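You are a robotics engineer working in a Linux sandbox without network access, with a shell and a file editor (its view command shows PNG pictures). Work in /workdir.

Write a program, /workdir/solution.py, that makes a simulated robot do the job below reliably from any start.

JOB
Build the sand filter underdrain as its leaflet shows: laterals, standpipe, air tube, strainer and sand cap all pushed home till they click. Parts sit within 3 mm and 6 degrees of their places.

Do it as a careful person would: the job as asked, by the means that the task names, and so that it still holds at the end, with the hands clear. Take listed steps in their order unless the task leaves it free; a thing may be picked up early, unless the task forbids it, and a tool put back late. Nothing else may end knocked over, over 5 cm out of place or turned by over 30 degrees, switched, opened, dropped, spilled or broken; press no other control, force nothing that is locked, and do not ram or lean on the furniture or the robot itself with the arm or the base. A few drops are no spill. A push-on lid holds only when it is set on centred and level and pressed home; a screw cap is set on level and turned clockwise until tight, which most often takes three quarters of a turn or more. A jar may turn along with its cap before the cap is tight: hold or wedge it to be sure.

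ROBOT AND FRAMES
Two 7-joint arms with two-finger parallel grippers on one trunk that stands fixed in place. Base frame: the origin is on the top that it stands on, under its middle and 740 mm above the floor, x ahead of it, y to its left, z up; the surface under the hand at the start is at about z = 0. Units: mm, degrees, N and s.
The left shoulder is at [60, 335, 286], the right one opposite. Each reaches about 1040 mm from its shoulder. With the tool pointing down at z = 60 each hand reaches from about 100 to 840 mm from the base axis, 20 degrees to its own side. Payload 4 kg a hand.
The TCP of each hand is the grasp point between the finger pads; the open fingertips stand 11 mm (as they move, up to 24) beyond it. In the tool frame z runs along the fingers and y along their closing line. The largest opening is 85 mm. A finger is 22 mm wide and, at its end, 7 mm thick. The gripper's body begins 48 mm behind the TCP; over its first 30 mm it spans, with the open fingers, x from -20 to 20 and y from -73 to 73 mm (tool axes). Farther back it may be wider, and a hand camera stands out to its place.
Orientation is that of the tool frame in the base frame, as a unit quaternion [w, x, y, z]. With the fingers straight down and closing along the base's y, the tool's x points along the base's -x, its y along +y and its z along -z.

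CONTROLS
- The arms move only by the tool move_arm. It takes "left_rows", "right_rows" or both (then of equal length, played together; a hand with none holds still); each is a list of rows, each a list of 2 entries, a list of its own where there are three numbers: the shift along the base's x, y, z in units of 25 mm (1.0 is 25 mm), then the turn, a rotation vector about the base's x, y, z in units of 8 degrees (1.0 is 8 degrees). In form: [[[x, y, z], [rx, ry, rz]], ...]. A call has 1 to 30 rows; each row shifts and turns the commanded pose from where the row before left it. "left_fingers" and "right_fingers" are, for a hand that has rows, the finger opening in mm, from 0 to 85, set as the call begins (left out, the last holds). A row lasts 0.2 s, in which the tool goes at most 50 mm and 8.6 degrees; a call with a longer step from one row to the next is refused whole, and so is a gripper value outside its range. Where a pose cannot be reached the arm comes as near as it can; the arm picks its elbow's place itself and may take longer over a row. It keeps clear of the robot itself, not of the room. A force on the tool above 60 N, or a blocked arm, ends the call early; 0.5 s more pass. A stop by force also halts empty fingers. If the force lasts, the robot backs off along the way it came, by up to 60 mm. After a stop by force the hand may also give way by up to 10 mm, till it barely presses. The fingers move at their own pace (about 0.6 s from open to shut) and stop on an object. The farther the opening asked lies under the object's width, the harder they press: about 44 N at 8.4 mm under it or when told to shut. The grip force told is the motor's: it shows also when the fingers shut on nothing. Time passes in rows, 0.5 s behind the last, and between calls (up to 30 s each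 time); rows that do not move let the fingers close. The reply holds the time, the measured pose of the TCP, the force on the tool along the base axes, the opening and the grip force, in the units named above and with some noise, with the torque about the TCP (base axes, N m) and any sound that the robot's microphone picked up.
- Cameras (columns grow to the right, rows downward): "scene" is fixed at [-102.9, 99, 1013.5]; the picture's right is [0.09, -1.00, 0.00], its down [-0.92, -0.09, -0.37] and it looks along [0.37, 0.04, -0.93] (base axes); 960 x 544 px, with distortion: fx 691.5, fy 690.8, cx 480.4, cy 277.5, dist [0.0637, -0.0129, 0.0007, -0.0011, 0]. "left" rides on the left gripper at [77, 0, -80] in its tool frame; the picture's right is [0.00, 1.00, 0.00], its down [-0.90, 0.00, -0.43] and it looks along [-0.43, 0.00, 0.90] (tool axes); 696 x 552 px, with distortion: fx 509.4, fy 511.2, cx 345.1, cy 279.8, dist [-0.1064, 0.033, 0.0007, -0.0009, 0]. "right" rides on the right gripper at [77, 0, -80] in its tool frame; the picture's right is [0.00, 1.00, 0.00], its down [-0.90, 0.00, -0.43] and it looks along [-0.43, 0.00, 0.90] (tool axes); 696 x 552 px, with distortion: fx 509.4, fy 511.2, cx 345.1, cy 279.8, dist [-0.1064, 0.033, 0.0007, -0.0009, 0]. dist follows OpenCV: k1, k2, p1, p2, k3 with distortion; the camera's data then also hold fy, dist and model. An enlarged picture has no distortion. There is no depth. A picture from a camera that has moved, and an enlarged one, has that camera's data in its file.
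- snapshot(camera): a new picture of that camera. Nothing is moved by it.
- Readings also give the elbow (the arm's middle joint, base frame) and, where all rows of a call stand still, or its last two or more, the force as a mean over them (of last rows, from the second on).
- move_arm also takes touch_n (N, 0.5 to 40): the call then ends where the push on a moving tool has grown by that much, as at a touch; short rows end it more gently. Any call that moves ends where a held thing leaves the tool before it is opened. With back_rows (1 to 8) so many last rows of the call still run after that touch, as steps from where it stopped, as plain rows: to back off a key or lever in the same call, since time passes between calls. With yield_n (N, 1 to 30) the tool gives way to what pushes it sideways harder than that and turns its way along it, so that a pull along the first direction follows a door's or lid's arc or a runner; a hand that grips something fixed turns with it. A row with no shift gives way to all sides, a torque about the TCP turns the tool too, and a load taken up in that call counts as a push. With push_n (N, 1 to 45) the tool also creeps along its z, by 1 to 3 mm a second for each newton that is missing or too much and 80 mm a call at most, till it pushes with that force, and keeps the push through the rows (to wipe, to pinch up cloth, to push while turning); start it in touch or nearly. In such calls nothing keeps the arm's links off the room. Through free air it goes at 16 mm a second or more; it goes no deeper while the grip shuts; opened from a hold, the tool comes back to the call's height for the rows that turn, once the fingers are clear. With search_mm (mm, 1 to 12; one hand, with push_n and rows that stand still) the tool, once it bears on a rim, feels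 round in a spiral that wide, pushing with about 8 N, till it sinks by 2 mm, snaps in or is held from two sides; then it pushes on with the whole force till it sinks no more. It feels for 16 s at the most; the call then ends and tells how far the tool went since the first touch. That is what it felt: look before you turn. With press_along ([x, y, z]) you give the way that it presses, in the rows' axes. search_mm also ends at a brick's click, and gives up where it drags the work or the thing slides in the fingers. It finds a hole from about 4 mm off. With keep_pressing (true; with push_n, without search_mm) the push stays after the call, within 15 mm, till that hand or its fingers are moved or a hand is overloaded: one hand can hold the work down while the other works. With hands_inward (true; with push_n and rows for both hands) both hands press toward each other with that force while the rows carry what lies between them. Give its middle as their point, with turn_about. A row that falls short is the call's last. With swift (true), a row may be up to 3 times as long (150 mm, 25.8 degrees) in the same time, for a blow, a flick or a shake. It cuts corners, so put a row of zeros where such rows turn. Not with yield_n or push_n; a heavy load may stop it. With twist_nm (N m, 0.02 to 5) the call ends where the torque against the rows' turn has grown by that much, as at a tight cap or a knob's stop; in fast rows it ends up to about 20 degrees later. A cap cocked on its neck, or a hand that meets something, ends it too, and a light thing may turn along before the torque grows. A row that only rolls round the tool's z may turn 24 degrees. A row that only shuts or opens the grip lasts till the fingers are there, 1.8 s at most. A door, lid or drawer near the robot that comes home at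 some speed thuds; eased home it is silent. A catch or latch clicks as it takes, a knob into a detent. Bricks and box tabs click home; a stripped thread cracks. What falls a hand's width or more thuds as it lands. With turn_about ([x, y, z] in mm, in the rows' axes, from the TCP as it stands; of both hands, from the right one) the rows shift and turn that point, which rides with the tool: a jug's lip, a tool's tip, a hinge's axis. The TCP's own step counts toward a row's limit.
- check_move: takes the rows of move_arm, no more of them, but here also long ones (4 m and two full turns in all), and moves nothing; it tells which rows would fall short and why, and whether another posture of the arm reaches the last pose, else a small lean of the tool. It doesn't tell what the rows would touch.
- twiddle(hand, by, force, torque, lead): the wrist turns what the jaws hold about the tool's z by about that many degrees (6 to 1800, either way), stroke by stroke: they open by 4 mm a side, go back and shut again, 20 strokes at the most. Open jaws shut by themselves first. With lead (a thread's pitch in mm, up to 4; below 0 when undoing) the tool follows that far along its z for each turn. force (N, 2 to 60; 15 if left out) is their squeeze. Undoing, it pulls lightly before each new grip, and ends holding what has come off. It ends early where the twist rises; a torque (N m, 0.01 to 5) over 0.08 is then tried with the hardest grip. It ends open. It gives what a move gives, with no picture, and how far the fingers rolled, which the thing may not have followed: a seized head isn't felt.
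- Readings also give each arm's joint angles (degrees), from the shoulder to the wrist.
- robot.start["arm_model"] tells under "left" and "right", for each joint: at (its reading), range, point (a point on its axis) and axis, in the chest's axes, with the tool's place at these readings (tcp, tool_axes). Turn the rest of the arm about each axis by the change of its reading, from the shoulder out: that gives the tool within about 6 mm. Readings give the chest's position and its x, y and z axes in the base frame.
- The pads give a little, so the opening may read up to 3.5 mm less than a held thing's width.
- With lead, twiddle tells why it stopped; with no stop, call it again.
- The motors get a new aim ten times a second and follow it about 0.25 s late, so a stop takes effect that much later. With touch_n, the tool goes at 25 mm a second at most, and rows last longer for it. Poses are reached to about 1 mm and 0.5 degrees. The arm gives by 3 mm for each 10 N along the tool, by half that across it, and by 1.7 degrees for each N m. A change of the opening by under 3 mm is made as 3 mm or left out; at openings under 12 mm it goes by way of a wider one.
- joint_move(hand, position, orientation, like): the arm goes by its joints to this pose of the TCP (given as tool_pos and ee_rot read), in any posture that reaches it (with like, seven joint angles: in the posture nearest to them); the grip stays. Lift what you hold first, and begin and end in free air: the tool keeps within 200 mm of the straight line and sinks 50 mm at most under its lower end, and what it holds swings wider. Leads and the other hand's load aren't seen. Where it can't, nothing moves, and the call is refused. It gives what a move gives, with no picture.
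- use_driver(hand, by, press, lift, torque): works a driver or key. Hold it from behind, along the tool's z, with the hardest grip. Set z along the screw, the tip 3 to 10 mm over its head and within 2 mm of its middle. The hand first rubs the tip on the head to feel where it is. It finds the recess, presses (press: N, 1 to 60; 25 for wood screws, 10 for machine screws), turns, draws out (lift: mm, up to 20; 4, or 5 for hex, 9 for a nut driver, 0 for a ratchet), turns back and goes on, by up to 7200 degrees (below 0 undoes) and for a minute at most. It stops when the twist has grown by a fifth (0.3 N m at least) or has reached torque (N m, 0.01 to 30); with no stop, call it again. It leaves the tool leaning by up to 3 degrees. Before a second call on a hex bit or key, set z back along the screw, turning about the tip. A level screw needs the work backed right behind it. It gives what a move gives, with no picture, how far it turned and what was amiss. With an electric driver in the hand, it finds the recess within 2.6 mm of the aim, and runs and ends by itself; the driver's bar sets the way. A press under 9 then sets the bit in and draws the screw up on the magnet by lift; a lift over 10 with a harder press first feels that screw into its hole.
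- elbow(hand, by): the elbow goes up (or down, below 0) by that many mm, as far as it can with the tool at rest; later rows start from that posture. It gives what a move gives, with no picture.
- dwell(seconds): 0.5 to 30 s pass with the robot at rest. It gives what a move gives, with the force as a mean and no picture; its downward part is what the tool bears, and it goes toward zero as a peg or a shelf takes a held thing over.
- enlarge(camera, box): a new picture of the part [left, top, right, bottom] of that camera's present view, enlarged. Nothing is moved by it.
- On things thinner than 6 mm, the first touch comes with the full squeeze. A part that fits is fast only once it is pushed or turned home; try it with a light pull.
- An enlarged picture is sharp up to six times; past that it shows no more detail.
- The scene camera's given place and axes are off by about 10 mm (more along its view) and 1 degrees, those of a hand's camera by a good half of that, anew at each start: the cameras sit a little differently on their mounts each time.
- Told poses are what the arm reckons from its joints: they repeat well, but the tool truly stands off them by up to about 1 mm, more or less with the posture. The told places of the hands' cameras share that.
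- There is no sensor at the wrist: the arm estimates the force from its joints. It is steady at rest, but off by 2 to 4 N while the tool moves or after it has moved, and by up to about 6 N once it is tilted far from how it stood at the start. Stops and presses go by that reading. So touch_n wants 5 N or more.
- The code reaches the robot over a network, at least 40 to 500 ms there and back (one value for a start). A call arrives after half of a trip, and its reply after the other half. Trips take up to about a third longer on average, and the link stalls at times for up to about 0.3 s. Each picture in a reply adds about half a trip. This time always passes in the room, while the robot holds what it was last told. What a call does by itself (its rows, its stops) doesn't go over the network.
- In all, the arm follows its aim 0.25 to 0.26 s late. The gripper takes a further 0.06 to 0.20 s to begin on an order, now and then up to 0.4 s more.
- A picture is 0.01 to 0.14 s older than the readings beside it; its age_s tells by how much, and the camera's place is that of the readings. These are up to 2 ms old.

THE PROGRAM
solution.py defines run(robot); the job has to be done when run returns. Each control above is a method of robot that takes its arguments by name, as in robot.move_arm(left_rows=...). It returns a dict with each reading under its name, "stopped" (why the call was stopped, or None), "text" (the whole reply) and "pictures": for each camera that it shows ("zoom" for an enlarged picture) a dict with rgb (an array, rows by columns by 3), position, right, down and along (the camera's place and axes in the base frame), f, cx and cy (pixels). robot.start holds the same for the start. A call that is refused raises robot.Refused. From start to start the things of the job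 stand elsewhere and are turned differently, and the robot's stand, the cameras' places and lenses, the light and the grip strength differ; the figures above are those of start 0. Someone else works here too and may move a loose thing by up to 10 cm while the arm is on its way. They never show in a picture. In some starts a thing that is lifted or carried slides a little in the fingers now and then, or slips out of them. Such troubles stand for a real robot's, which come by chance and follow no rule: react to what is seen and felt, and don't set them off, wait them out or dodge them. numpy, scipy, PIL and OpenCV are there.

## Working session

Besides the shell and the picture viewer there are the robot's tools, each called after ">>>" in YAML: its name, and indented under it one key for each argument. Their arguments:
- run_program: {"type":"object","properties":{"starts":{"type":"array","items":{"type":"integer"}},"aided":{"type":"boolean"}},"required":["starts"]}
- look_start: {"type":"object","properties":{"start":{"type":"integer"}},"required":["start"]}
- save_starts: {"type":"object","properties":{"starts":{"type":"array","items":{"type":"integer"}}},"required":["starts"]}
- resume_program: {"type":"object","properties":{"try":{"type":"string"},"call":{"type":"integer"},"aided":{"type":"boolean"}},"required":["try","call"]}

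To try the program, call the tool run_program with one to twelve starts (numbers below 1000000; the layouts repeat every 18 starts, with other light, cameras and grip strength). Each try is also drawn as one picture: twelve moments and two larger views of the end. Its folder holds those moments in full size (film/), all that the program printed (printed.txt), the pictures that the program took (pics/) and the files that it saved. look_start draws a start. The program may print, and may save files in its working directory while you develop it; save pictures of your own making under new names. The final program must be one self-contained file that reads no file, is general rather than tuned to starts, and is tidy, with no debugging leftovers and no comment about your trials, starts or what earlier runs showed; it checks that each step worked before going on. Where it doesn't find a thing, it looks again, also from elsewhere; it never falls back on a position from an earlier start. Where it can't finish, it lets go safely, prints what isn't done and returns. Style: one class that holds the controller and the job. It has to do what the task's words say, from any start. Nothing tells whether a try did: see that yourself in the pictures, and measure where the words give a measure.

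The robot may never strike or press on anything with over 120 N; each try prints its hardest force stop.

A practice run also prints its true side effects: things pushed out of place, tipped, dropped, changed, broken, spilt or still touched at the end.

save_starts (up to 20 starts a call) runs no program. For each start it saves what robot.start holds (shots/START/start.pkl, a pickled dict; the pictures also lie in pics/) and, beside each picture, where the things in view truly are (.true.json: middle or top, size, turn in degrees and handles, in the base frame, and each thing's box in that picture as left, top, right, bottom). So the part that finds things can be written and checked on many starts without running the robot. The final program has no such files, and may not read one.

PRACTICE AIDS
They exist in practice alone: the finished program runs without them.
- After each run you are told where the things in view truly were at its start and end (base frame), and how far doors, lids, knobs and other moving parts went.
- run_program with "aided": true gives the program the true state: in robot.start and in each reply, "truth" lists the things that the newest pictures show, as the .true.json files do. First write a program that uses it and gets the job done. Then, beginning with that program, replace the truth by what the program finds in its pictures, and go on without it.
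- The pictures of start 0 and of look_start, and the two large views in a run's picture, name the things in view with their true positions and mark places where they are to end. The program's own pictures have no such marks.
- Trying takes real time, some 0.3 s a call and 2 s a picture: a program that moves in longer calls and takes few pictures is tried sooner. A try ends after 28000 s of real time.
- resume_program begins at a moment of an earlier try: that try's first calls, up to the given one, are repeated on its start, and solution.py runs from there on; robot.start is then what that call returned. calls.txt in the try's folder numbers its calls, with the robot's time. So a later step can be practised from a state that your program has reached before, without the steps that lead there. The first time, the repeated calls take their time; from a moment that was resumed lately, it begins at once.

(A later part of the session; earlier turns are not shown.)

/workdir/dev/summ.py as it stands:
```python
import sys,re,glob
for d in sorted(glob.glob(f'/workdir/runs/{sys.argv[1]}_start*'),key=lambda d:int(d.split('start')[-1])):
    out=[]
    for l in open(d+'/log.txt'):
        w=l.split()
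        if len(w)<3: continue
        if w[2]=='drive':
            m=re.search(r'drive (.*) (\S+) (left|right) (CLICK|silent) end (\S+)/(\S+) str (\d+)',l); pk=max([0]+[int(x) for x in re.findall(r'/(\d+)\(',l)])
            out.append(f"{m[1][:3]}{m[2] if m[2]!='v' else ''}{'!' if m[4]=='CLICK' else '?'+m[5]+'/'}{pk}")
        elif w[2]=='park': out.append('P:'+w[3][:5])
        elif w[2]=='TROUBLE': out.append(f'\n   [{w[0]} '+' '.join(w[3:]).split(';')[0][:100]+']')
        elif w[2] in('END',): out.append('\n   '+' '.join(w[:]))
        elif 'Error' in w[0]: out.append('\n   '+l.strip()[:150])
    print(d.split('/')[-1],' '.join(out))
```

>>> run_program:
  starts: [216,217,218,219,220,223,224,225,228,230,231,232]
  aided: true

```text
start 216: the program ran to its end; ended at 2034 s after 1233 calls; force stops 0; side effects: none; picture: runs/029_start216/film.png
truly, at the start (base frame, mm): tube brace middle [208.0, 89.0, 15.0], turned -62.0 degrees; diffuser basket middle [434.0, -24.0, 34.0], turned 149.0 degrees; slotted lateral middle [212.0, 352.0, 27.0], turned 0.0 degrees; slotted lateral middle [264.0, 352.0, 27.0], turned 0.0 degrees; slotted lateral middle [316.0, 352.0, 27.0], turned 0.0 degrees; slotted lateral middle [368.0, 352.0, 27.0], turned 0.0 degrees; slotted lateral middle [420.0, 352.0, 27.0], turned 0.0 degrees; slotted lateral middle [472.0, 352.0, 27.0], turned 0.0 degrees; grey standpipe middle [320.0, -172.0, 31.0], turned -90.0 degrees; air tube middle [489.0, -66.0, 27.0], turned 180.0 degrees; air strainer middle [484.0, 167.0, 17.0], turned -103.0 degrees; sand cap middle [213.0, 190.0, 18.0], turned -81.0 degrees; vacuum head leaflet middle [619.0, 440.0, 133.0], turned -90.0 degrees; orange swim shorts middle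 [360.0, 623.0, 9.0], its own corners (two of the hem, then the upper outer ends) [[422.0, 441.0, 4.0], [436.0, 461.0, 13.0], [514.0, 575.0, 2.0], [514.0, 564.0, 14.0]], the middle of its top edge [518.0, 754.0, 17.0], 33% lying open; underdrain hub middle [320.0, 110.0, 44.0], turned -90.0 degrees; underdrain leaflet middle [619.0, 10.0, 133.0], turned -90.0 degrees
truly, at the end (base frame, mm): tube brace middle [314.0, 129.0, 215.0], turned -88.0 degrees; diffuser basket middle [327.0, 130.0, 246.0], turned -179.0 degrees; slotted lateral middle [247.0, 81.0, 39.0], turned -58.0 degrees; slotted lateral middle [405.0, 178.0, 39.0], turned 121.0 degrees; slotted lateral middle [323.0, 222.0, 39.0], turned 2.0 degrees; slotted lateral middle [407.0, 86.0, 39.0], turned -118.0 degrees; slotted lateral middle [329.0, 37.0, 39.0], turned -178.0 degrees; slotted lateral middle [245.0, 173.0, 39.0], turned 62.0 degrees; grey standpipe middle [326.0, 130.0, 175.0], turned 50.0 degrees; air tube middle [290.0, 128.0, 171.0], turned -28.0 degrees; air strainer middle [290.0, 128.0, 290.0], turned -55.0 degrees; sand cap middle [326.0, 130.0, 289.0], turned -115.0 degrees; kit box leaflet middle [504.0, -410.0, 121.0], turned -90.0 degrees; orange swim shorts middle [360.0, 623.0, 9.0], its own corners (two of the hem, then the upper outer ends) [[422.0, 441.0, 4.0], [436.0, 461.0, 13.0], [515.0, 575.0, 2.0], [514.0, 565.0, 14.0]], the middle of its top edge [518.0, 754.0, 17.0], 33% lying open; teal swim shirt middle [304.0, -369.0, 11.0], its own corners (two of the hem, then the upper outer ends) [[280.0, -249.0, 13.0], [346.0, -251.0, 9.0], [374.0, -338.0, 9.0], [232.0, -336.0, 11.0]], the middle of its top edge [302.0, -244.0, 8.0], 27% lying open; silver electrode plate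 middle [165.0, -535.0, 71.0], turned -90.0 degrees
END t 2034.3

start 217: the program ran to its end; ended at 1446 s after 976 calls; force stops 0; side effects: none; picture: runs/029_start217/film.png
truly, at the start (base frame, mm): tube brace middle [452.0, -2.0, 15.0], turned 3.0 degrees; diffuser basket middle [197.0, -20.0, 34.0], turned -77.0 degrees; slotted lateral middle [212.0, 302.0, 27.0], turned 0.0 degrees; slotted lateral middle [264.0, 302.0, 27.0], turned 0.0 degrees; slotted lateral middle [316.0, 302.0, 27.0], turned 0.0 degrees; slotted lateral middle [368.0, 302.0, 27.0], turned 0.0 degrees; slotted lateral middle [420.0, 302.0, 27.0], turned 0.0 degrees; slotted lateral middle [472.0, 302.0, 27.0], turned 0.0 degrees; grey standpipe middle [320.0, -222.0, 31.0], turned -90.0 degrees; air tube middle [489.0, -116.0, 27.0], turned 180.0 degrees; air strainer middle [318.0, -154.0, 17.0], turned -168.0 degrees; sand cap middle [205.0, 158.0, 18.0], turned 143.0 degrees; vacuum head leaflet middle [619.0, 390.0, 133.0], turned -90.0 degrees; underdrain hub middle [320.0, 60.0, 44.0], turned -90.0 degrees; underdrain board middle [340.0, 60.0, 14.0], turned -90.0 degrees; underdrain leaflet middle [619.0, -40.0, 133.0], turned -90.0 degrees
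truly, at the end (base frame, mm): tube brace middle [311.0, 59.0, 215.0], turned -87.0 degrees; diffuser basket middle [323.0, 60.0, 246.0], turned -129.0 degrees; slotted lateral middle [247.0, 8.0, 39.0], turned -56.0 degrees; slotted lateral middle [399.0, 113.0, 39.0], turned 124.0 degrees; slotted lateral middle [316.0, 152.0, 39.0], turned 5.0 degrees; slotted lateral middle [331.0, -32.0, 39.0], turned -175.0 degrees; slotted lateral middle [240.0, 100.0, 39.0], turned 65.0 degrees; slotted lateral middle [407.0, 21.0, 39.0], turned -115.0 degrees; grey standpipe middle [323.0, 60.0, 175.0], turned 38.0 degrees; air tube middle [287.0, 57.0, 171.0], turned -40.0 degrees; air strainer middle [287.0, 57.0, 290.0], turned -134.0 degrees; sand cap middle [323.0, 60.0, 289.0], turned 107.0 degrees; kit box leaflet middle [504.0, -460.0, 121.0], turned -90.0 degrees; orange swim shorts middle [360.0, 573.0, 9.0], its own corners (two of the hem, then the upper outer ends) [[422.0, 391.0, 4.0], [436.0, 411.0, 13.0], [514.0, 525.0, 2.0], [514.0, 514.0, 14.0]], the middle of its top edge [518.0, 704.0, 17.0], 33% lying open; teal swim shirt middle [304.0, -419.0, 11.0], its own corners (two of the hem, then the upper outer ends) [[280.0, -299.0, 13.0], [346.0, -301.0, 9.0], [374.0, -388.0, 9.0], [232.0, -386.0, 11.0]], the middle of its top edge [302.0, -294.0, 8.0], 27% lying open; silver electrode plate middle [165.0, -585.0, 71.0], turned -90.0 degrees
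END t 1445.6

start 218: the program ran to its end; ended at 1808 s after 1039 calls; force stops 0; side effects: none; picture: runs/029_start218/film.png
truly, at the start (base frame, mm): tube brace middle [163.0, -125.0, 15.0], turned 69.0 degrees; diffuser basket middle [144.0, 11.0, 34.0], turned -167.0 degrees; slotted lateral middle [162.0, 302.0, 27.0], turned 0.0 degrees; slotted lateral middle [214.0, 302.0, 27.0], turned 0.0 degrees; slotted lateral middle [266.0, 302.0, 27.0], turned 0.0 degrees; slotted lateral middle [318.0, 302.0, 27.0], turned 0.0 degrees; slotted lateral middle [370.0, 302.0, 27.0], turned 0.0 degrees; slotted lateral middle [422.0, 302.0, 27.0], turned 0.0 degrees; grey standpipe middle [270.0, -222.0, 31.0], turned -90.0 degrees; air tube middle [439.0, -116.0, 27.0], turned 180.0 degrees; air strainer middle [98.0, 80.0, 8.0], turned 135.0 degrees; sand cap middle [391.0, -145.0, 18.0], turned 54.0 degrees; underdrain leaflet middle [569.0, -40.0, 133.0], turned -90.0 degrees; vacuum head leaflet middle [569.0, 390.0, 133.0], turned -90.0 degrees; underdrain hub middle [270.0, 60.0, 44.0], turned -90.0 degrees; underdrain board middle [290.0, 60.0, 14.0], turned -90.0 degrees
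truly, at the end (base frame, mm): tube brace middle [256.0, 63.0, 215.0], turned -90.0 degrees; diffuser basket middle [268.0, 63.0, 246.0], turned 172.0 degrees; slotted lateral middle [188.0, 110.0, 39.0], turned -120.0 degrees; slotted lateral middle [267.0, 156.0, 39.0], turned 0.0 degrees; slotted lateral middle [348.0, 110.0, 39.0], turned 120.0 degrees; slotted lateral middle [268.0, -29.0, 39.0], turned -180.0 degrees; slotted lateral middle [348.0, 18.0, 39.0], turned -120.0 degrees; slotted lateral middle [188.0, 17.0, 39.0], turned -60.0 degrees; grey standpipe middle [268.0, 64.0, 175.0], turned 49.0 degrees; air tube middle [232.0, 64.0, 171.0], turned -44.0 degrees; air strainer middle [232.0, 64.0, 290.0], turned 154.0 degrees; sand cap middle [268.0, 64.0, 289.0], turned -33.0 degrees; kit box leaflet middle [454.0, -460.0, 121.0], turned -90.0 degrees; orange swim shorts middle [310.0, 573.0, 9.0], its own corners (two of the hem, then the upper outer ends) [[372.0, 391.0, 4.0], [386.0, 411.0, 13.0], [464.0, 525.0, 2.0], [464.0, 514.0, 14.0]], the middle of its top edge [468.0, 704.0, 17.0], 33% lying open; teal swim shirt middle [254.0, -419.0, 11.0], its own corners (two of the hem, then the upper outer ends) [[230.0, -299.0, 13.0], [296.0, -301.0, 9.0], [324.0, -388.0, 9.0], [182.0, -386.0, 11.0]], the middle of its top edge [252.0, -294.0, 8.0], 27% lying open; vacuum head leaflet middle [569.0, 390.0, 133.0], turned -90.0 degrees
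truly, parts that move: kitchen scale tare button slides from 0 (shut) to 2 (open) mm: -0 at the start, -0 to -0 on the way, -0 at the end
END t 1807.4

start 219: the program ran to its end; ended at 1397 s after 890 calls; force stops 0; side effects: none; picture: runs/029_start219/film.png
truly, at the start (base frame, mm): tube brace middle [414.0, -52.0, 15.0], turned -17.0 degrees; diffuser basket middle [257.0, -147.0, 34.0], turned 69.0 degrees; slotted lateral middle [212.0, 302.0, 27.0], turned 0.0 degrees; slotted lateral middle [264.0, 302.0, 27.0], turned 0.0 degrees; slotted lateral middle [316.0, 302.0, 27.0], turned 0.0 degrees; slotted lateral middle [368.0, 302.0, 27.0], turned 0.0 degrees; slotted lateral middle [420.0, 302.0, 27.0], turned 0.0 degrees; slotted lateral middle [472.0, 302.0, 27.0], turned 0.0 degrees; grey standpipe middle [320.0, -222.0, 31.0], turned -90.0 degrees; air tube middle [489.0, -116.0, 27.0], turned 180.0 degrees; air strainer middle [184.0, 95.0, 17.0], turned -140.0 degrees; sand cap middle [232.0, -64.0, 18.0], turned 40.0 degrees; vacuum head leaflet middle [619.0, 390.0, 133.0], turned -90.0 degrees; underdrain hub middle [320.0, 60.0, 44.0], turned -90.0 degrees; orange swim shorts middle [360.0, 573.0, 9.0], its own corners (two of the hem, then the upper outer ends) [[422.0, 391.0, 4.0], [436.0, 411.0, 13.0], [514.0, 525.0, 2.0], [514.0, 514.0, 14.0]], the middle of its top edge [518.0, 704.0, 17.0], 33% lying open; underdrain leaflet middle [619.0, -40.0, 133.0], turned -90.0 degrees
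truly, at the end (base frame, mm): tube brace middle [311.0, 63.0, 215.0], turned -92.0 degrees; diffuser basket middle [323.0, 64.0, 246.0], turned 19.0 degrees; slotted lateral middle [242.0, 19.0, 39.0], turned -61.0 degrees; slotted lateral middle [404.0, 108.0, 39.0], turned 119.0 degrees; slotted lateral middle [325.0, 156.0, 39.0], turned -1.0 degrees; slotted lateral middle [321.0, -29.0, 39.0], turned 179.0 degrees; slotted lateral middle [402.0, 16.0, 39.0], turned -121.0 degrees; slotted lateral middle [244.0, 111.0, 39.0], turned 59.0 degrees; grey standpipe middle [323.0, 63.0, 175.0], turned 33.0 degrees; air tube middle [287.0, 64.0, 171.0], turned -46.0 degrees; air strainer middle [287.0, 64.0, 290.0], turned 144.0 degrees; sand cap middle [323.0, 63.0, 289.0], turned 87.0 degrees; kit box leaflet middle [504.0, -460.0, 121.0], turned -90.0 degrees; orange swim shorts middle [360.0, 573.0, 9.0], its own corners (two of the hem, then the upper outer ends) [[422.0, 391.0, 4.0], [436.0, 411.0, 13.0], [514.0, 525.0, 2.0], [514.0, 514.0, 14.0]], the middle of its top edge [518.0, 704.0, 17.0], 33% lying open; teal swim shirt middle [304.0, -419.0, 11.0], its own corners (two of the hem, then the upper outer ends) [[280.0, -299.0, 13.0], [346.0, -301.0, 9.0], [374.0, -388.0, 9.0], [232.0, -386.0, 11.0]], the middle of its top edge [302.0, -294.0, 8.0], 27% lying open; silver electrode plate middle [165.0, -585.0, 71.0], turned -90.0 degrees
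END t 1396.4

start 220: the program ran to its end; ended at 1507 s after 1004 calls; force stops 0; side effects: none; picture: runs/029_start220/film.png
truly, at the start (base frame, mm): tube brace middle [152.0, 127.0, 15.0], turned -12.0 degrees; diffuser basket middle [372.0, 127.0, 34.0], turned -105.0 degrees; slotted lateral middle [162.0, 352.0, 27.0], turned 0.0 degrees; slotted lateral middle [214.0, 352.0, 27.0], turned 0.0 degrees; slotted lateral middle [266.0, 352.0, 27.0], turned 0.0 degrees; slotted lateral middle [318.0, 352.0, 27.0], turned 0.0 degrees; slotted lateral middle [370.0, 352.0, 27.0], turned 0.0 degrees; slotted lateral middle [422.0, 352.0, 27.0], turned 0.0 degrees; grey standpipe middle [270.0, -172.0, 31.0], turned -90.0 degrees; air tube middle [439.0, -66.0, 27.0], turned -180.0 degrees; air strainer middle [317.0, 33.0, 17.0], turned 19.0 degrees; sand cap middle [118.0, 19.0, 16.0], turned 71.0 degrees; underdrain leaflet middle [569.0, 10.0, 133.0], turned -90.0 degrees; vacuum head leaflet middle [569.0, 440.0, 133.0], turned -90.0 degrees; underdrain hub middle [270.0, 110.0, 44.0], turned -90.0 degrees; orange swim shorts middle [310.0, 623.0, 9.0], its own corners (two of the hem, then the upper outer ends) [[371.0, 441.0, 4.0], [386.0, 461.0, 13.0], [464.0, 575.0, 2.0], [464.0, 565.0, 14.0]], the middle of its top edge [468.0, 755.0, 17.0], 33% lying open
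truly, at the end (base frame, mm): tube brace middle [260.0, 111.0, 215.0], turned -89.0 degrees; diffuser basket middle [273.0, 112.0, 246.0], turned -80.0 degrees; slotted lateral middle [270.0, 204.0, 39.0], turned 1.0 degrees; slotted lateral middle [274.0, 19.0, 39.0], turned -179.0 degrees; slotted lateral middle [351.0, 159.0, 39.0], turned 121.0 degrees; slotted lateral middle [353.0, 67.0, 39.0], turned -119.0 degrees; slotted lateral middle [193.0, 63.0, 39.0], turned -59.0 degrees; slotted lateral middle [191.0, 156.0, 39.0], turned 61.0 degrees; grey standpipe middle [272.0, 111.0, 175.0], turned 34.0 degrees; air tube middle [236.0, 111.0, 171.0], turned -29.0 degrees; air strainer middle [236.0, 111.0, 290.0], turned 142.0 degrees; sand cap middle [272.0, 111.0, 289.0], turned 7.0 degrees; kit box leaflet middle [454.0, -410.0, 121.0], turned -90.0 degrees; orange swim shorts middle [310.0, 623.0, 9.0], its own corners (two of the hem, then the upper outer ends) [[371.0, 441.0, 4.0], [386.0, 461.0, 13.0], [464.0, 575.0, 2.0], [464.0, 565.0, 14.0]], the middle of its top edge [468.0, 755.0, 17.0], 33% lying open; vacuum head leaflet middle [569.0, 440.0, 133.0], turned -90.0 degrees; teal swim shirt middle [254.0, -369.0, 11.0], its own corners (two of the hem, then the upper outer ends) [[231.0, -249.0, 13.0], [296.0, -251.0, 9.0], [324.0, -338.0, 9.0], [182.0, -336.0, 11.0]], the middle of its top edge [252.0, -244.0, 8.0], 27% lying open
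truly, parts that move: kitchen scale tare button slides from 0 (shut) to 2 (open) mm: -0 at the start, -0 to -0 on the way, -0 at the end
END t 1506.5

start 223: the program ran to its end; ended at 1623 s after 944 calls; force stops 0; side effects: none; picture: runs/029_start223/film.png
truly, at the start (base frame, mm): tube brace middle [207.0, -7.0, 15.0], turned -159.0 degrees; diffuser basket middle [156.0, 115.0, 34.0], turned -153.0 degrees; slotted lateral middle [162.0, 352.0, 27.0], turned 0.0 degrees; slotted lateral middle [214.0, 352.0, 27.0], turned 0.0 degrees; slotted lateral middle [266.0, 352.0, 27.0], turned 0.0 degrees; slotted lateral middle [318.0, 352.0, 27.0], turned 0.0 degrees; slotted lateral middle [370.0, 352.0, 27.0], turned 0.0 degrees; slotted lateral middle [422.0, 352.0, 27.0], turned 0.0 degrees; grey standpipe middle [270.0, -172.0, 31.0], turned -90.0 degrees; air tube middle [439.0, -66.0, 27.0], turned 180.0 degrees; air strainer middle [356.0, 108.0, 17.0], turned -152.0 degrees; sand cap middle [368.0, 24.0, 18.0], turned -35.0 degrees; underdrain leaflet middle [569.0, 10.0, 133.0], turned -90.0 degrees; underdrain hub middle [270.0, 110.0, 44.0], turned -90.0 degrees; vacuum head leaflet middle [569.0, 440.0, 133.0], turned -90.0 degrees; underdrain board middle [290.0, 110.0, 14.0], turned -90.0 degrees
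truly, at the end (base frame, mm): tube brace middle [268.0, 111.0, 215.0], turned -88.0 degrees; diffuser basket middle [279.0, 112.0, 246.0], turned 146.0 degrees; slotted lateral middle [276.0, 204.0, 39.0], turned 3.0 degrees; slotted lateral middle [284.0, 19.0, 39.0], turned 2.0 degrees; slotted lateral middle [357.0, 161.0, 39.0], turned 122.0 degrees; slotted lateral middle [361.0, 69.0, 39.0], turned -117.0 degrees; slotted lateral middle [202.0, 62.0, 39.0], turned -58.0 degrees; slotted lateral middle [198.0, 154.0, 39.0], turned 63.0 degrees; grey standpipe middle [280.0, 112.0, 175.0], turned 36.0 degrees; air tube middle [244.0, 110.0, 171.0], turned -27.0 degrees; air strainer middle [244.0, 110.0, 290.0], turned 178.0 degrees; sand cap middle [280.0, 112.0, 289.0], turned -84.0 degrees; kit box leaflet middle [454.0, -410.0, 121.0], turned -90.0 degrees; orange swim shorts middle [310.0, 623.0, 9.0], its own corners (two of the hem, then the upper outer ends) [[372.0, 441.0, 4.0], [386.0, 461.0, 13.0], [464.0, 575.0, 2.0], [464.0, 564.0, 14.0]], the middle of its top edge [468.0, 754.0, 17.0], 33% lying open; vacuum head leaflet middle [569.0, 440.0, 133.0], turned -90.0 degrees; teal swim shirt middle [254.0, -369.0, 11.0], its own corners (two of the hem, then the upper outer ends) [[230.0, -249.0, 13.0], [296.0, -251.0, 9.0], [324.0, -338.0, 9.0], [182.0, -336.0, 11.0]], the middle of its top edge [252.0, -244.0, 8.0], 27% lying open
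END t 1622.4

start 224: the program ran to its end; ended at 1687 s after 937 calls; force stops 0; side effects: none; picture: runs/029_start224/film.png
truly, at the start (base frame, mm): tube brace middle [133.0, 142.0, 15.0], turned 154.0 degrees; diffuser basket middle [204.0, -6.0, 34.0], turned 113.0 degrees; slotted lateral middle [162.0, 352.0, 27.0], turned 0.0 degrees; slotted lateral middle [214.0, 352.0, 27.0], turned 0.0 degrees; slotted lateral middle [266.0, 352.0, 27.0], turned 0.0 degrees; slotted lateral middle [318.0, 352.0, 27.0], turned 0.0 degrees; slotted lateral middle [370.0, 352.0, 27.0], turned 0.0 degrees; slotted lateral middle [422.0, 352.0, 27.0], turned 0.0 degrees; grey standpipe middle [270.0, -172.0, 31.0], turned -90.0 degrees; air tube middle [439.0, -66.0, 27.0], turned -180.0 degrees; air strainer middle [142.0, 217.0, 17.0], turned -77.0 degrees; sand cap middle [391.0, 56.0, 18.0], turned -26.0 degrees; vacuum head leaflet middle [569.0, 440.0, 133.0], turned -90.0 degrees; underdrain leaflet middle [569.0, 10.0, 133.0], turned -90.0 degrees; orange swim shorts middle [310.0, 623.0, 9.0], its own corners (two of the hem, then the upper outer ends) [[371.0, 441.0, 4.0], [386.0, 461.0, 13.0], [464.0, 575.0, 2.0], [464.0, 565.0, 14.0]], the middle of its top edge [468.0, 755.0, 17.0], 33% lying open; underdrain hub middle [270.0, 110.0, 44.0], turned -90.0 degrees
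truly, at the end (base frame, mm): tube brace middle [258.0, 112.0, 215.0], turned -92.0 degrees; diffuser basket middle [270.0, 112.0, 246.0], turned 73.0 degrees; slotted lateral middle [273.0, 204.0, 39.0], turned -2.0 degrees; slotted lateral middle [267.0, 20.0, 39.0], turned -2.0 degrees; slotted lateral middle [352.0, 155.0, 39.0], turned 118.0 degrees; slotted lateral middle [349.0, 63.0, 39.0], turned -122.0 degrees; slotted lateral middle [192.0, 161.0, 39.0], turned 58.0 degrees; slotted lateral middle [189.0, 69.0, 39.0], turned 118.0 degrees; grey standpipe middle [270.0, 112.0, 175.0], turned 31.0 degrees; air tube middle [234.0, 113.0, 171.0], turned -32.0 degrees; air strainer middle [234.0, 113.0, 290.0], turned -71.0 degrees; sand cap middle [270.0, 112.0, 289.0], turned -13.0 degrees; kit box leaflet middle [454.0, -410.0, 121.0], turned -90.0 degrees; orange swim shorts middle [310.0, 623.0, 9.0], its own corners (two of the hem, then the upper outer ends) [[371.0, 441.0, 4.0], [386.0, 461.0, 13.0], [464.0, 575.0, 2.0], [464.0, 565.0, 14.0]], the middle of its top edge [468.0, 755.0, 17.0], 33% lying open; vacuum head leaflet middle [569.0, 440.0, 133.0], turned -90.0 degrees; teal swim shirt middle [254.0, -369.0, 11.0], its own corners (two of the hem, then the upper outer ends) [[231.0, -249.0, 13.0], [296.0, -251.0, 9.0], [324.0, -338.0, 9.0], [182.0, -336.0, 11.0]], the middle of its top edge [252.0, -244.0, 8.0], 27% lying open
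truly, parts that move: kitchen scale tare button slides from 0 (shut) to 2 (open) mm: -0 at the start, -0 to -0 on the way, -0 at the end
END t 1687.2

start 225: the program ran to its end; ended at 1405 s after 945 calls; force stops 0; side effects: none; picture: runs/029_start225/film.png
truly, at the start (base frame, mm): tube brace middle [391.0, -4.0, 15.0], turned 20.0 degrees; diffuser basket middle [156.0, 19.0, 34.0], turned -24.0 degrees; slotted lateral middle [162.0, 352.0, 27.0], turned 0.0 degrees; slotted lateral middle [214.0, 352.0, 27.0], turned 0.0 degrees; slotted lateral middle [266.0, 352.0, 27.0], turned 0.0 degrees; slotted lateral middle [318.0, 352.0, 27.0], turned 0.0 degrees; slotted lateral middle [370.0, 352.0, 27.0], turned 0.0 degrees; slotted lateral middle [422.0, 352.0, 27.0], turned 0.0 degrees; grey standpipe middle [270.0, -172.0, 31.0], turned -90.0 degrees; air tube middle [439.0, -66.0, 27.0], turned -180.0 degrees; air strainer middle [403.0, 214.0, 17.0], turned -103.0 degrees; sand cap middle [259.0, -9.0, 18.0], turned 110.0 degrees; underdrain leaflet middle [569.0, 10.0, 133.0], turned -90.0 degrees; underdrain hub middle [270.0, 110.0, 44.0], turned -90.0 degrees; underdrain board middle [290.0, 110.0, 14.0], turned -90.0 degrees; orange swim shorts middle [310.0, 623.0, 9.0], its own corners (two of the hem, then the upper outer ends) [[371.0, 441.0, 4.0], [386.0, 461.0, 13.0], [464.0, 575.0, 2.0], [464.0, 565.0, 14.0]], the middle of its top edge [468.0, 755.0, 17.0], 33% lying open
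truly, at the end (base frame, mm): tube brace middle [260.0, 114.0, 215.0], turned -91.0 degrees; diffuser basket middle [272.0, 114.0, 246.0], turned -65.0 degrees; slotted lateral middle [275.0, 206.0, 39.0], turned -2.0 degrees; slotted lateral middle [270.0, 21.0, 39.0], turned 178.0 degrees; slotted lateral middle [353.0, 157.0, 39.0], turned 118.0 degrees; slotted lateral middle [351.0, 65.0, 39.0], turned -122.0 degrees; slotted lateral middle [191.0, 69.0, 39.0], turned -62.0 degrees; slotted lateral middle [193.0, 162.0, 39.0], turned 58.0 degrees; grey standpipe middle [272.0, 113.0, 175.0], turned 32.0 degrees; air tube middle [236.0, 114.0, 171.0], turned -31.0 degrees; air strainer middle [236.0, 114.0, 290.0], turned -44.0 degrees; sand cap middle [272.0, 113.0, 289.0], turned 55.0 degrees; kit box leaflet middle [454.0, -410.0, 121.0], turned -90.0 degrees; orange swim shorts middle [310.0, 623.0, 9.0], its own corners (two of the hem, then the upper outer ends) [[371.0, 441.0, 4.0], [386.0, 461.0, 13.0], [464.0, 575.0, 2.0], [464.0, 565.0, 14.0]], the middle of its top edge [468.0, 755.0, 17.0], 33% lying open; vacuum head leaflet middle [569.0, 440.0, 133.0], turned -90.0 degrees; teal swim shirt middle [254.0, -369.0, 11.0], its own corners (two of the hem, then the upper outer ends) [[231.0, -249.0, 13.0], [296.0, -251.0, 9.0], [324.0, -338.0, 9.0], [182.0, -336.0, 11.0]], the middle of its top edge [252.0, -244.0, 8.0], 27% lying open
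END t 1405.2

start 228: the program ran to its end; ended at 1461 s after 983 calls; force stops 0; side effects: none; picture: runs/029_start228/film.png
truly, at the start (base frame, mm): tube brace middle [405.0, 184.0, 15.0], turned -29.0 degrees; diffuser basket middle [222.0, 4.0, 34.0], turned 171.0 degrees; slotted lateral middle [162.0, 352.0, 27.0], turned 0.0 degrees; slotted lateral middle [214.0, 352.0, 27.0], turned 0.0 degrees; slotted lateral middle [266.0, 352.0, 27.0], turned 0.0 degrees; slotted lateral middle [318.0, 352.0, 27.0], turned 0.0 degrees; slotted lateral middle [370.0, 352.0, 27.0], turned 0.0 degrees; slotted lateral middle [422.0, 352.0, 27.0], turned 0.0 degrees; grey standpipe middle [270.0, -172.0, 31.0], turned -90.0 degrees; air tube middle [439.0, -66.0, 27.0], turned 180.0 degrees; air strainer middle [245.0, -69.0, 17.0], turned 51.0 degrees; sand cap middle [137.0, -33.0, 18.0], turned -9.0 degrees; underdrain leaflet middle [569.0, 10.0, 133.0], turned -90.0 degrees; orange swim shorts middle [310.0, 623.0, 9.0], its own corners (two of the hem, then the upper outer ends) [[372.0, 441.0, 4.0], [386.0, 461.0, 13.0], [464.0, 575.0, 2.0], [464.0, 564.0, 14.0]], the middle of its top edge [468.0, 754.0, 17.0], 33% lying open; vacuum head leaflet middle [569.0, 440.0, 133.0], turned -90.0 degrees; underdrain hub middle [270.0, 110.0, 44.0], turned -90.0 degrees
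truly, at the end (base frame, mm): tube brace middle [260.0, 113.0, 215.0], turned -89.0 degrees; diffuser basket middle [273.0, 113.0, 246.0], turned 129.0 degrees; slotted lateral middle [273.0, 21.0, 39.0], turned -180.0 degrees; slotted lateral middle [353.0, 68.0, 39.0], turned 60.0 degrees; slotted lateral middle [352.0, 160.0, 39.0], turned 120.0 degrees; slotted lateral middle [193.0, 67.0, 39.0], turned -60.0 degrees; slotted lateral middle [272.0, 206.0, 39.0], turned 0.0 degrees; slotted lateral middle [192.0, 159.0, 39.0], turned 60.0 degrees; grey standpipe middle [273.0, 113.0, 175.0], turned 35.0 degrees; air tube middle [237.0, 113.0, 171.0], turned -30.0 degrees; air strainer middle [237.0, 113.0, 290.0], turned 73.0 degrees; sand cap middle [273.0, 113.0, 289.0], turned -54.0 degrees; kit box leaflet middle [454.0, -410.0, 121.0], turned -90.0 degrees; orange swim shorts middle [310.0, 623.0, 9.0], its own corners (two of the hem, then the upper outer ends) [[372.0, 441.0, 4.0], [386.0, 461.0, 13.0], [464.0, 575.0, 2.0], [464.0, 564.0, 14.0]], the middle of its top edge [468.0, 754.0, 17.0], 33% lying open; vacuum head leaflet middle [569.0, 440.0, 133.0], turned -90.0 degrees; teal swim shirt middle [254.0, -369.0, 11.0], its own corners (two of the hem, then the upper outer ends) [[230.0, -249.0, 13.0], [296.0, -251.0, 9.0], [324.0, -338.0, 9.0], [182.0, -336.0, 11.0]], the middle of its top edge [252.0, -244.0, 8.0], 27% lying open
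truly, parts that move: kitchen scale tare button slides from 0 (shut) to 2 (open) mm: -0 at the start, -0 to -0 on the way, -0 at the end
END t 1461.3

start 230: the program ran to its end; ended at 1524 s after 945 calls; force stops 0; side effects: none; picture: runs/029_start230/film.png
truly, at the start (base frame, mm): tube brace middle [399.0, 2.0, 15.0], turned 179.0 degrees; diffuser basket middle [67.0, 101.0, 25.0], turned -81.0 degrees; slotted lateral middle [162.0, 352.0, 27.0], turned 0.0 degrees; slotted lateral middle [214.0, 352.0, 27.0], turned 0.0 degrees; slotted lateral middle [266.0, 352.0, 27.0], turned 0.0 degrees; slotted lateral middle [318.0, 352.0, 27.0], turned 0.0 degrees; slotted lateral middle [370.0, 352.0, 27.0], turned 0.0 degrees; slotted lateral middle [422.0, 352.0, 27.0], turned 0.0 degrees; grey standpipe middle [270.0, -172.0, 31.0], turned -90.0 degrees; air tube middle [439.0, -66.0, 27.0], turned 180.0 degrees; air strainer middle [162.0, 183.0, 17.0], turned 106.0 degrees; sand cap middle [286.0, 14.0, 18.0], turned 8.0 degrees; underdrain hub middle [270.0, 110.0, 44.0], turned -90.0 degrees; underdrain leaflet middle [569.0, 10.0, 133.0], turned -90.0 degrees; vacuum head leaflet middle [569.0, 440.0, 133.0], turned -90.0 degrees; underdrain board middle [290.0, 110.0, 14.0], turned -90.0 degrees
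truly, at the end (base frame, mm): tube brace middle [260.0, 112.0, 215.0], turned -89.0 degrees; diffuser basket middle [273.0, 112.0, 246.0], turned 104.0 degrees; slotted lateral middle [272.0, 205.0, 39.0], turned 1.0 degrees; slotted lateral middle [274.0, 20.0, 39.0], turned 0.0 degrees; slotted lateral middle [352.0, 160.0, 39.0], turned 121.0 degrees; slotted lateral middle [354.0, 68.0, 39.0], turned -119.0 degrees; slotted lateral middle [194.0, 66.0, 39.0], turned -60.0 degrees; slotted lateral middle [192.0, 158.0, 39.0], turned 61.0 degrees; grey standpipe middle [273.0, 113.0, 175.0], turned 34.0 degrees; air tube middle [237.0, 112.0, 171.0], turned -29.0 degrees; air strainer middle [237.0, 112.0, 290.0], turned -144.0 degrees; sand cap middle [273.0, 113.0, 289.0], turned -1.0 degrees; kit box leaflet middle [454.0, -410.0, 121.0], turned -90.0 degrees; orange swim shorts middle [310.0, 623.0, 9.0], its own corners (two of the hem, then the upper outer ends) [[372.0, 441.0, 4.0], [386.0, 461.0, 13.0], [464.0, 575.0, 2.0], [464.0, 564.0, 14.0]], the middle of its top edge [468.0, 754.0, 17.0], 33% lying open; vacuum head leaflet middle [569.0, 440.0, 133.0], turned -90.0 degrees; teal swim shirt middle [254.0, -369.0, 11.0], its own corners (two of the hem, then the upper outer ends) [[230.0, -249.0, 13.0], [296.0, -251.0, 9.0], [324.0, -338.0, 9.0], [182.0, -336.0, 11.0]], the middle of its top edge [252.0, -244.0, 8.0], 27% lying open
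END t 1524.0

start 231: the program ran to its end; ended at 3083 s after 1852 calls; force stops 0; side effects: none; picture: runs/029_start231/film.png
truly, at the start (base frame, mm): tube brace middle [429.0, -20.0, 15.0], turned 145.0 degrees; diffuser basket middle [435.0, -111.0, 34.0], turned 79.0 degrees; slotted lateral middle [212.0, 302.0, 27.0], turned 0.0 degrees; slotted lateral middle [264.0, 302.0, 27.0], turned 0.0 degrees; slotted lateral middle [316.0, 302.0, 27.0], turned 0.0 degrees; slotted lateral middle [368.0, 302.0, 27.0], turned 0.0 degrees; slotted lateral middle [420.0, 302.0, 27.0], turned 0.0 degrees; slotted lateral middle [472.0, 302.0, 27.0], turned 0.0 degrees; grey standpipe middle [320.0, -222.0, 31.0], turned -90.0 degrees; air tube middle [489.0, -116.0, 27.0], turned 180.0 degrees; air strainer middle [230.0, -50.0, 17.0], turned 96.0 degrees; sand cap middle [213.0, -103.0, 18.0], turned -30.0 degrees; vacuum head leaflet middle [619.0, 390.0, 133.0], turned -90.0 degrees; underdrain hub middle [320.0, 60.0, 44.0], turned -90.0 degrees; underdrain board middle [340.0, 60.0, 14.0], turned -90.0 degrees; underdrain leaflet middle [619.0, -40.0, 133.0], turned -90.0 degrees
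truly, at the end (base frame, mm): tube brace middle [229.0, 189.0, 15.0], turned -90.0 degrees; diffuser basket middle [439.0, -110.0, 34.0], turned 79.0 degrees; slotted lateral middle [239.0, 97.0, 39.0], turned 67.0 degrees; slotted lateral middle [398.0, 117.0, 39.0], turned 127.0 degrees; slotted lateral middle [313.0, 153.0, 39.0], turned 7.0 degrees; slotted lateral middle [251.0, 5.0, 39.0], turned -53.0 degrees; slotted lateral middle [336.0, -31.0, 39.0], turned -173.0 degrees; slotted lateral middle [283.0, -107.0, 22.0], turned -4.0 degrees; grey standpipe middle [323.0, -220.0, 31.0], turned -90.0 degrees; air tube middle [492.0, -115.0, 27.0], turned 180.0 degrees; air strainer middle [464.0, 73.0, 22.0], turned 132.0 degrees; sand cap middle [217.0, -101.0, 18.0], turned -30.0 degrees; kit box leaflet middle [504.0, -460.0, 121.0], turned -90.0 degrees; orange swim shorts middle [360.0, 573.0, 9.0], its own corners (two of the hem, then the upper outer ends) [[422.0, 391.0, 4.0], [436.0, 411.0, 13.0], [514.0, 525.0, 2.0], [514.0, 514.0, 14.0]], the middle of its top edge [518.0, 704.0, 17.0], 33% lying open; teal swim shirt middle [304.0, -419.0, 11.0], its own corners (two of the hem, then the upper outer ends) [[280.0, -299.0, 13.0], [346.0, -301.0, 9.0], [374.0, -388.0, 9.0], [232.0, -386.0, 11.0]], the middle of its top edge [302.0, -294.0, 8.0], 27% lying open; silver electrode plate middle [165.0, -585.0, 71.0], turned -90.0 degrees
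END t 3083.2

start 232: the program ran to its end; ended at 1522 s after 1026 calls; force stops 0; side effects: none; picture: runs/029_start232/film.png
truly, at the start (base frame, mm): tube brace middle [133.0, 86.0, 15.0], turned 106.0 degrees; diffuser basket middle [404.0, 219.0, 34.0], turned 24.0 degrees; slotted lateral middle [162.0, 352.0, 27.0], turned 0.0 degrees; slotted lateral middle [214.0, 352.0, 27.0], turned 0.0 degrees; slotted lateral middle [266.0, 352.0, 27.0], turned 0.0 degrees; slotted lateral middle [318.0, 352.0, 27.0], turned 0.0 degrees; slotted lateral middle [370.0, 352.0, 27.0], turned 0.0 degrees; slotted lateral middle [422.0, 352.0, 27.0], turned 0.0 degrees; grey standpipe middle [270.0, -172.0, 31.0], turned -90.0 degrees; air tube middle [439.0, -66.0, 27.0], turned 180.0 degrees; air strainer middle [221.0, -46.0, 17.0], turned 164.0 degrees; sand cap middle [320.0, 20.0, 18.0], turned 55.0 degrees; underdrain leaflet middle [569.0, 10.0, 133.0], turned -90.0 degrees; vacuum head leaflet middle [569.0, 440.0, 133.0], turned -90.0 degrees; underdrain hub middle [270.0, 110.0, 44.0], turned -90.0 degrees; underdrain board middle [290.0, 110.0, 14.0], turned -90.0 degrees
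truly, at the end (base frame, mm): tube brace middle [260.0, 111.0, 215.0], turned -91.0 degrees; diffuser basket middle [272.0, 111.0, 246.0], turned 43.0 degrees; slotted lateral middle [269.0, 19.0, 39.0], turned 178.0 degrees; slotted lateral middle [275.0, 203.0, 39.0], turned -2.0 degrees; slotted lateral middle [353.0, 155.0, 39.0], turned 118.0 degrees; slotted lateral middle [351.0, 63.0, 39.0], turned -122.0 degrees; slotted lateral middle [191.0, 67.0, 39.0], turned -62.0 degrees; slotted lateral middle [193.0, 160.0, 39.0], turned 58.0 degrees; grey standpipe middle [272.0, 111.0, 175.0], turned 32.0 degrees; air tube middle [236.0, 112.0, 171.0], turned -31.0 degrees; air strainer middle [236.0, 112.0, 290.0], turned -108.0 degrees; sand cap middle [272.0, 111.0, 289.0], turned -9.0 degrees; kit box leaflet middle [454.0, -410.0, 121.0], turned -90.0 degrees; orange swim shorts middle [310.0, 623.0, 9.0], its own corners (two of the hem, then the upper outer ends) [[372.0, 441.0, 4.0], [386.0, 461.0, 13.0], [464.0, 575.0, 2.0], [464.0, 564.0, 14.0]], the middle of its top edge [468.0, 754.0, 17.0], 33% lying open; vacuum head leaflet middle [569.0, 440.0, 133.0], turned -90.0 degrees; teal swim shirt middle [254.0, -369.0, 11.0], its own corners (two of the hem, then the upper outer ends) [[230.0, -249.0, 13.0], [296.0, -251.0, 9.0], [324.0, -338.0, 9.0], [182.0, -336.0, 11.0]], the middle of its top edge [252.0, -244.0, 8.0], 27% lying open
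truly, parts that move: kitchen scale tare button slides from 0 (shut) to 2 (open) mm: -0 at the start, -0 to -0 on the way, -0 at the end
END t 1521.5
```

```bash
cd /workdir; python3 dev/summ.py 029; grep -c BUG runs/029_*/log.txt
```

```text
029_start216 P:brace 
   [70 there is no place to put the brace down] 
   [72 in recover there is no place to put the brace down] 
   [74 in recover there is no place to put the brace down] 
   [76 in recover there is no place to put the brace down] P:brace 
   [97 the right arm was stopped on its way: stopped (right hand): the held thing left the tool] P:brace P:baske P:strai P:cap lat90!29 
   [325 the lateral is not in the fingers] 
   [410 the left hand was stopped in row 1 (right hand): the held thing left the tool] lat213!20 lat33!31 lat332!23 lat272?-5.8/28 PRE272?-5.1/31 PRE272!27 lat152?0.9/9 PRE152!32 sta!25 air!15 bra?-0.2/10 bas?0.3/11 str!5 cap!19 
   1233 2034.3 END cpu 240 undone []
029_start217 P:brace P:baske 
   [89 the basket is not where it was] P:baske P:cap lat90!24 lat210!21 lat35!19 lat275!21 lat155?1.3/12 PRE155!15 P:later lat335!32 sta!15 air!8 bra?0.0/10 bas?0.7/12 str?10.2/17 str?10.3/13 str!18 cap!22 
   976 1445.6 END cpu 143 undone []
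029_start218 P:baske lat30!32 lat150?0.8/12 PRE150!26 lat90!20 lat269!17 lat329?0.2/14 PRE329?-5.6/1 
   [489 the lateral is not in its seat] lat330?14.6/0 lat330?-6.0/24 PRE331!30 lat210!22 sta!17 air!7 bra?0.0/11 bas?0.3/10 str!11 cap!16 
   1039 1807.4 END cpu 88 undone []
029_start219 P:brace P:strai lat90!33 lat210!19 lat30!24 lat270!28 lat330!17 lat150?1.4/11 PRE150!28 sta!21 air!13 bra?-0.3/12 bas?0.0/10 str!12 cap!24 
   890 1396.4 END cpu 89 undone []
029_start220 P:brace 
   [89 the brace is not in the fingers] P:brace P:baske P:strai P:cap lat30!27 lat90!27 lat272!26 lat332!22 lat212!23 lat151?-0.0/10 PRE151!15 sta!27 air!10 bra?-0.0/9 bas?1.3/10 str!11 cap!21 
   1004 1506.5 END cpu 167 undone []
029_start223 P:baske P:strai P:cap lat30!22 lat92!23 lat271!17 lat331!23 lat211!36 lat152?-4.8/13 PRE152!14 sta!36 air!11 P:brace bra?-0.0/12 bas?1.8/10 str!10 cap!11 
   944 1622.4 END cpu 119 undone []
029_start224 P:brace P:strai P:cap lat30!25 lat89!20 lat269!21 lat329!26 lat148?0.3/10 PRE149!22 lat209?1.2/14 PRE209!25 sta!23 air!16 bra?-0.2/9 bas?-0.0/10 str!12 cap!18 
   937 1687.2 END cpu 117 undone []
029_start225 P:brace P:baske P:strai P:cap lat30!24 lat90!36 lat270!16 lat330!33 lat209!36 lat149?0.4/9 PRE148!30 sta!23 air!9 bra?-0.1/10 bas?0.4/10 str!13 cap!11 
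   945 1405.2 END cpu 139 undone []
029_start228 P:brace P:baske P:strai lat30!31 lat270!22 lat330!22 lat210!30 lat90?-0.7/11 PRE91!28 lat150?1.1/10 PRE150!19 sta!31 air!13 bra?-0.1/12 bas?0.9/9 str!12 cap!25 
   983 1461.3 END cpu 126 undone []
029_start230 P:brace P:strai P:cap lat30!22 lat90!25 lat270!27 lat330!27 lat210!32 lat151?0.5/11 PRE151!24 sta!26 air!13 bra?0.1/10 bas?0.2/11 str!7 cap!25 
   945 1524.0 END cpu 111 undone []
029_start231 P:brace lat90!31 
   [189 the left hand was stopped in row 8 (right hand): the held thing left the tool] P:strai lat156?1.4/11 PRE157!20 lat37!24 lat217!23 lat277!30 P:later P:later P:later P:later P:later P:later 
   [685 the left hand was stopped in row 6 (left hand): the force on the tool changed by as much as was aske] P:later P:later P:later P:later 
   [780 the lateral is not where it was] P:later P:later P:later P:later P:later P:later P:later P:later P:later P:later P:later P:later P:later P:later P:later P:later P:later P:later P:later P:later P:later P:later P:later P:later P:later P:later P:later P:later P:later P:later P:later P:later P:later P:later P:later P:later P:later P:later P:later P:later P:later 
   1852 3083.2 END cpu 376 undone ['lateral', 'standpipe', 'air tube', 'brace', 'basket', 'strainer', 'cap']
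029_start232 P:brace P:baske P:cap 
   [132 the cap is not in the fingers] P:cap lat30!24 P:strai lat269!14 lat88!22 lat330!23 lat210!25 lat149?1.2/10 PRE149!26 sta!32 air!17 bra?-0.1/10 bas?0.7/11 P:strai str!6 cap!20 
   1026 1521.5 END cpu 161 undone []
runs/029_start216/log.txt:0
runs/029_start217/log.txt:0
runs/029_start218/log.txt:0
runs/029_start219/log.txt:0
runs/029_start220/log.txt:0
runs/029_start223/log.txt:0
runs/029_start224/log.txt:0
runs/029_start225/log.txt:0
runs/029_start228/log.txt:0
runs/029_start230/log.txt:0
runs/029_start231/log.txt:0
runs/029_start232/log.txt:0
```

```bash
cd /workdir; ls; wc -l src/*.py; ls runs | tail -30
```

```text
dev
pics
runs
shots
solution.py
src
src_v0
src_v1
src_v2
src_v3
start0
  109 src/00_head.py
  198 src/10_models.py
   20 src/20_class.py
  323 src/30_arm.py
  212 src/40_sight.py
  257 src/45_find.py
  174 src/50_plan.py
  338 src/60_job.py
 1631 total
022_start112
022_start113
022_start114
022_start116
022_start117
022_start118
022_start119
022_start120
022_start121
022_start122
022_start125
022_start3
023_start117
024_start0
025_start3
026_start3
027_start3
028_start207
029_start216
029_start217
029_start218
029_start219
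029_start220
029_start223
029_start224
029_start225
029_start228
029_start230
029_start231
029_start232
```

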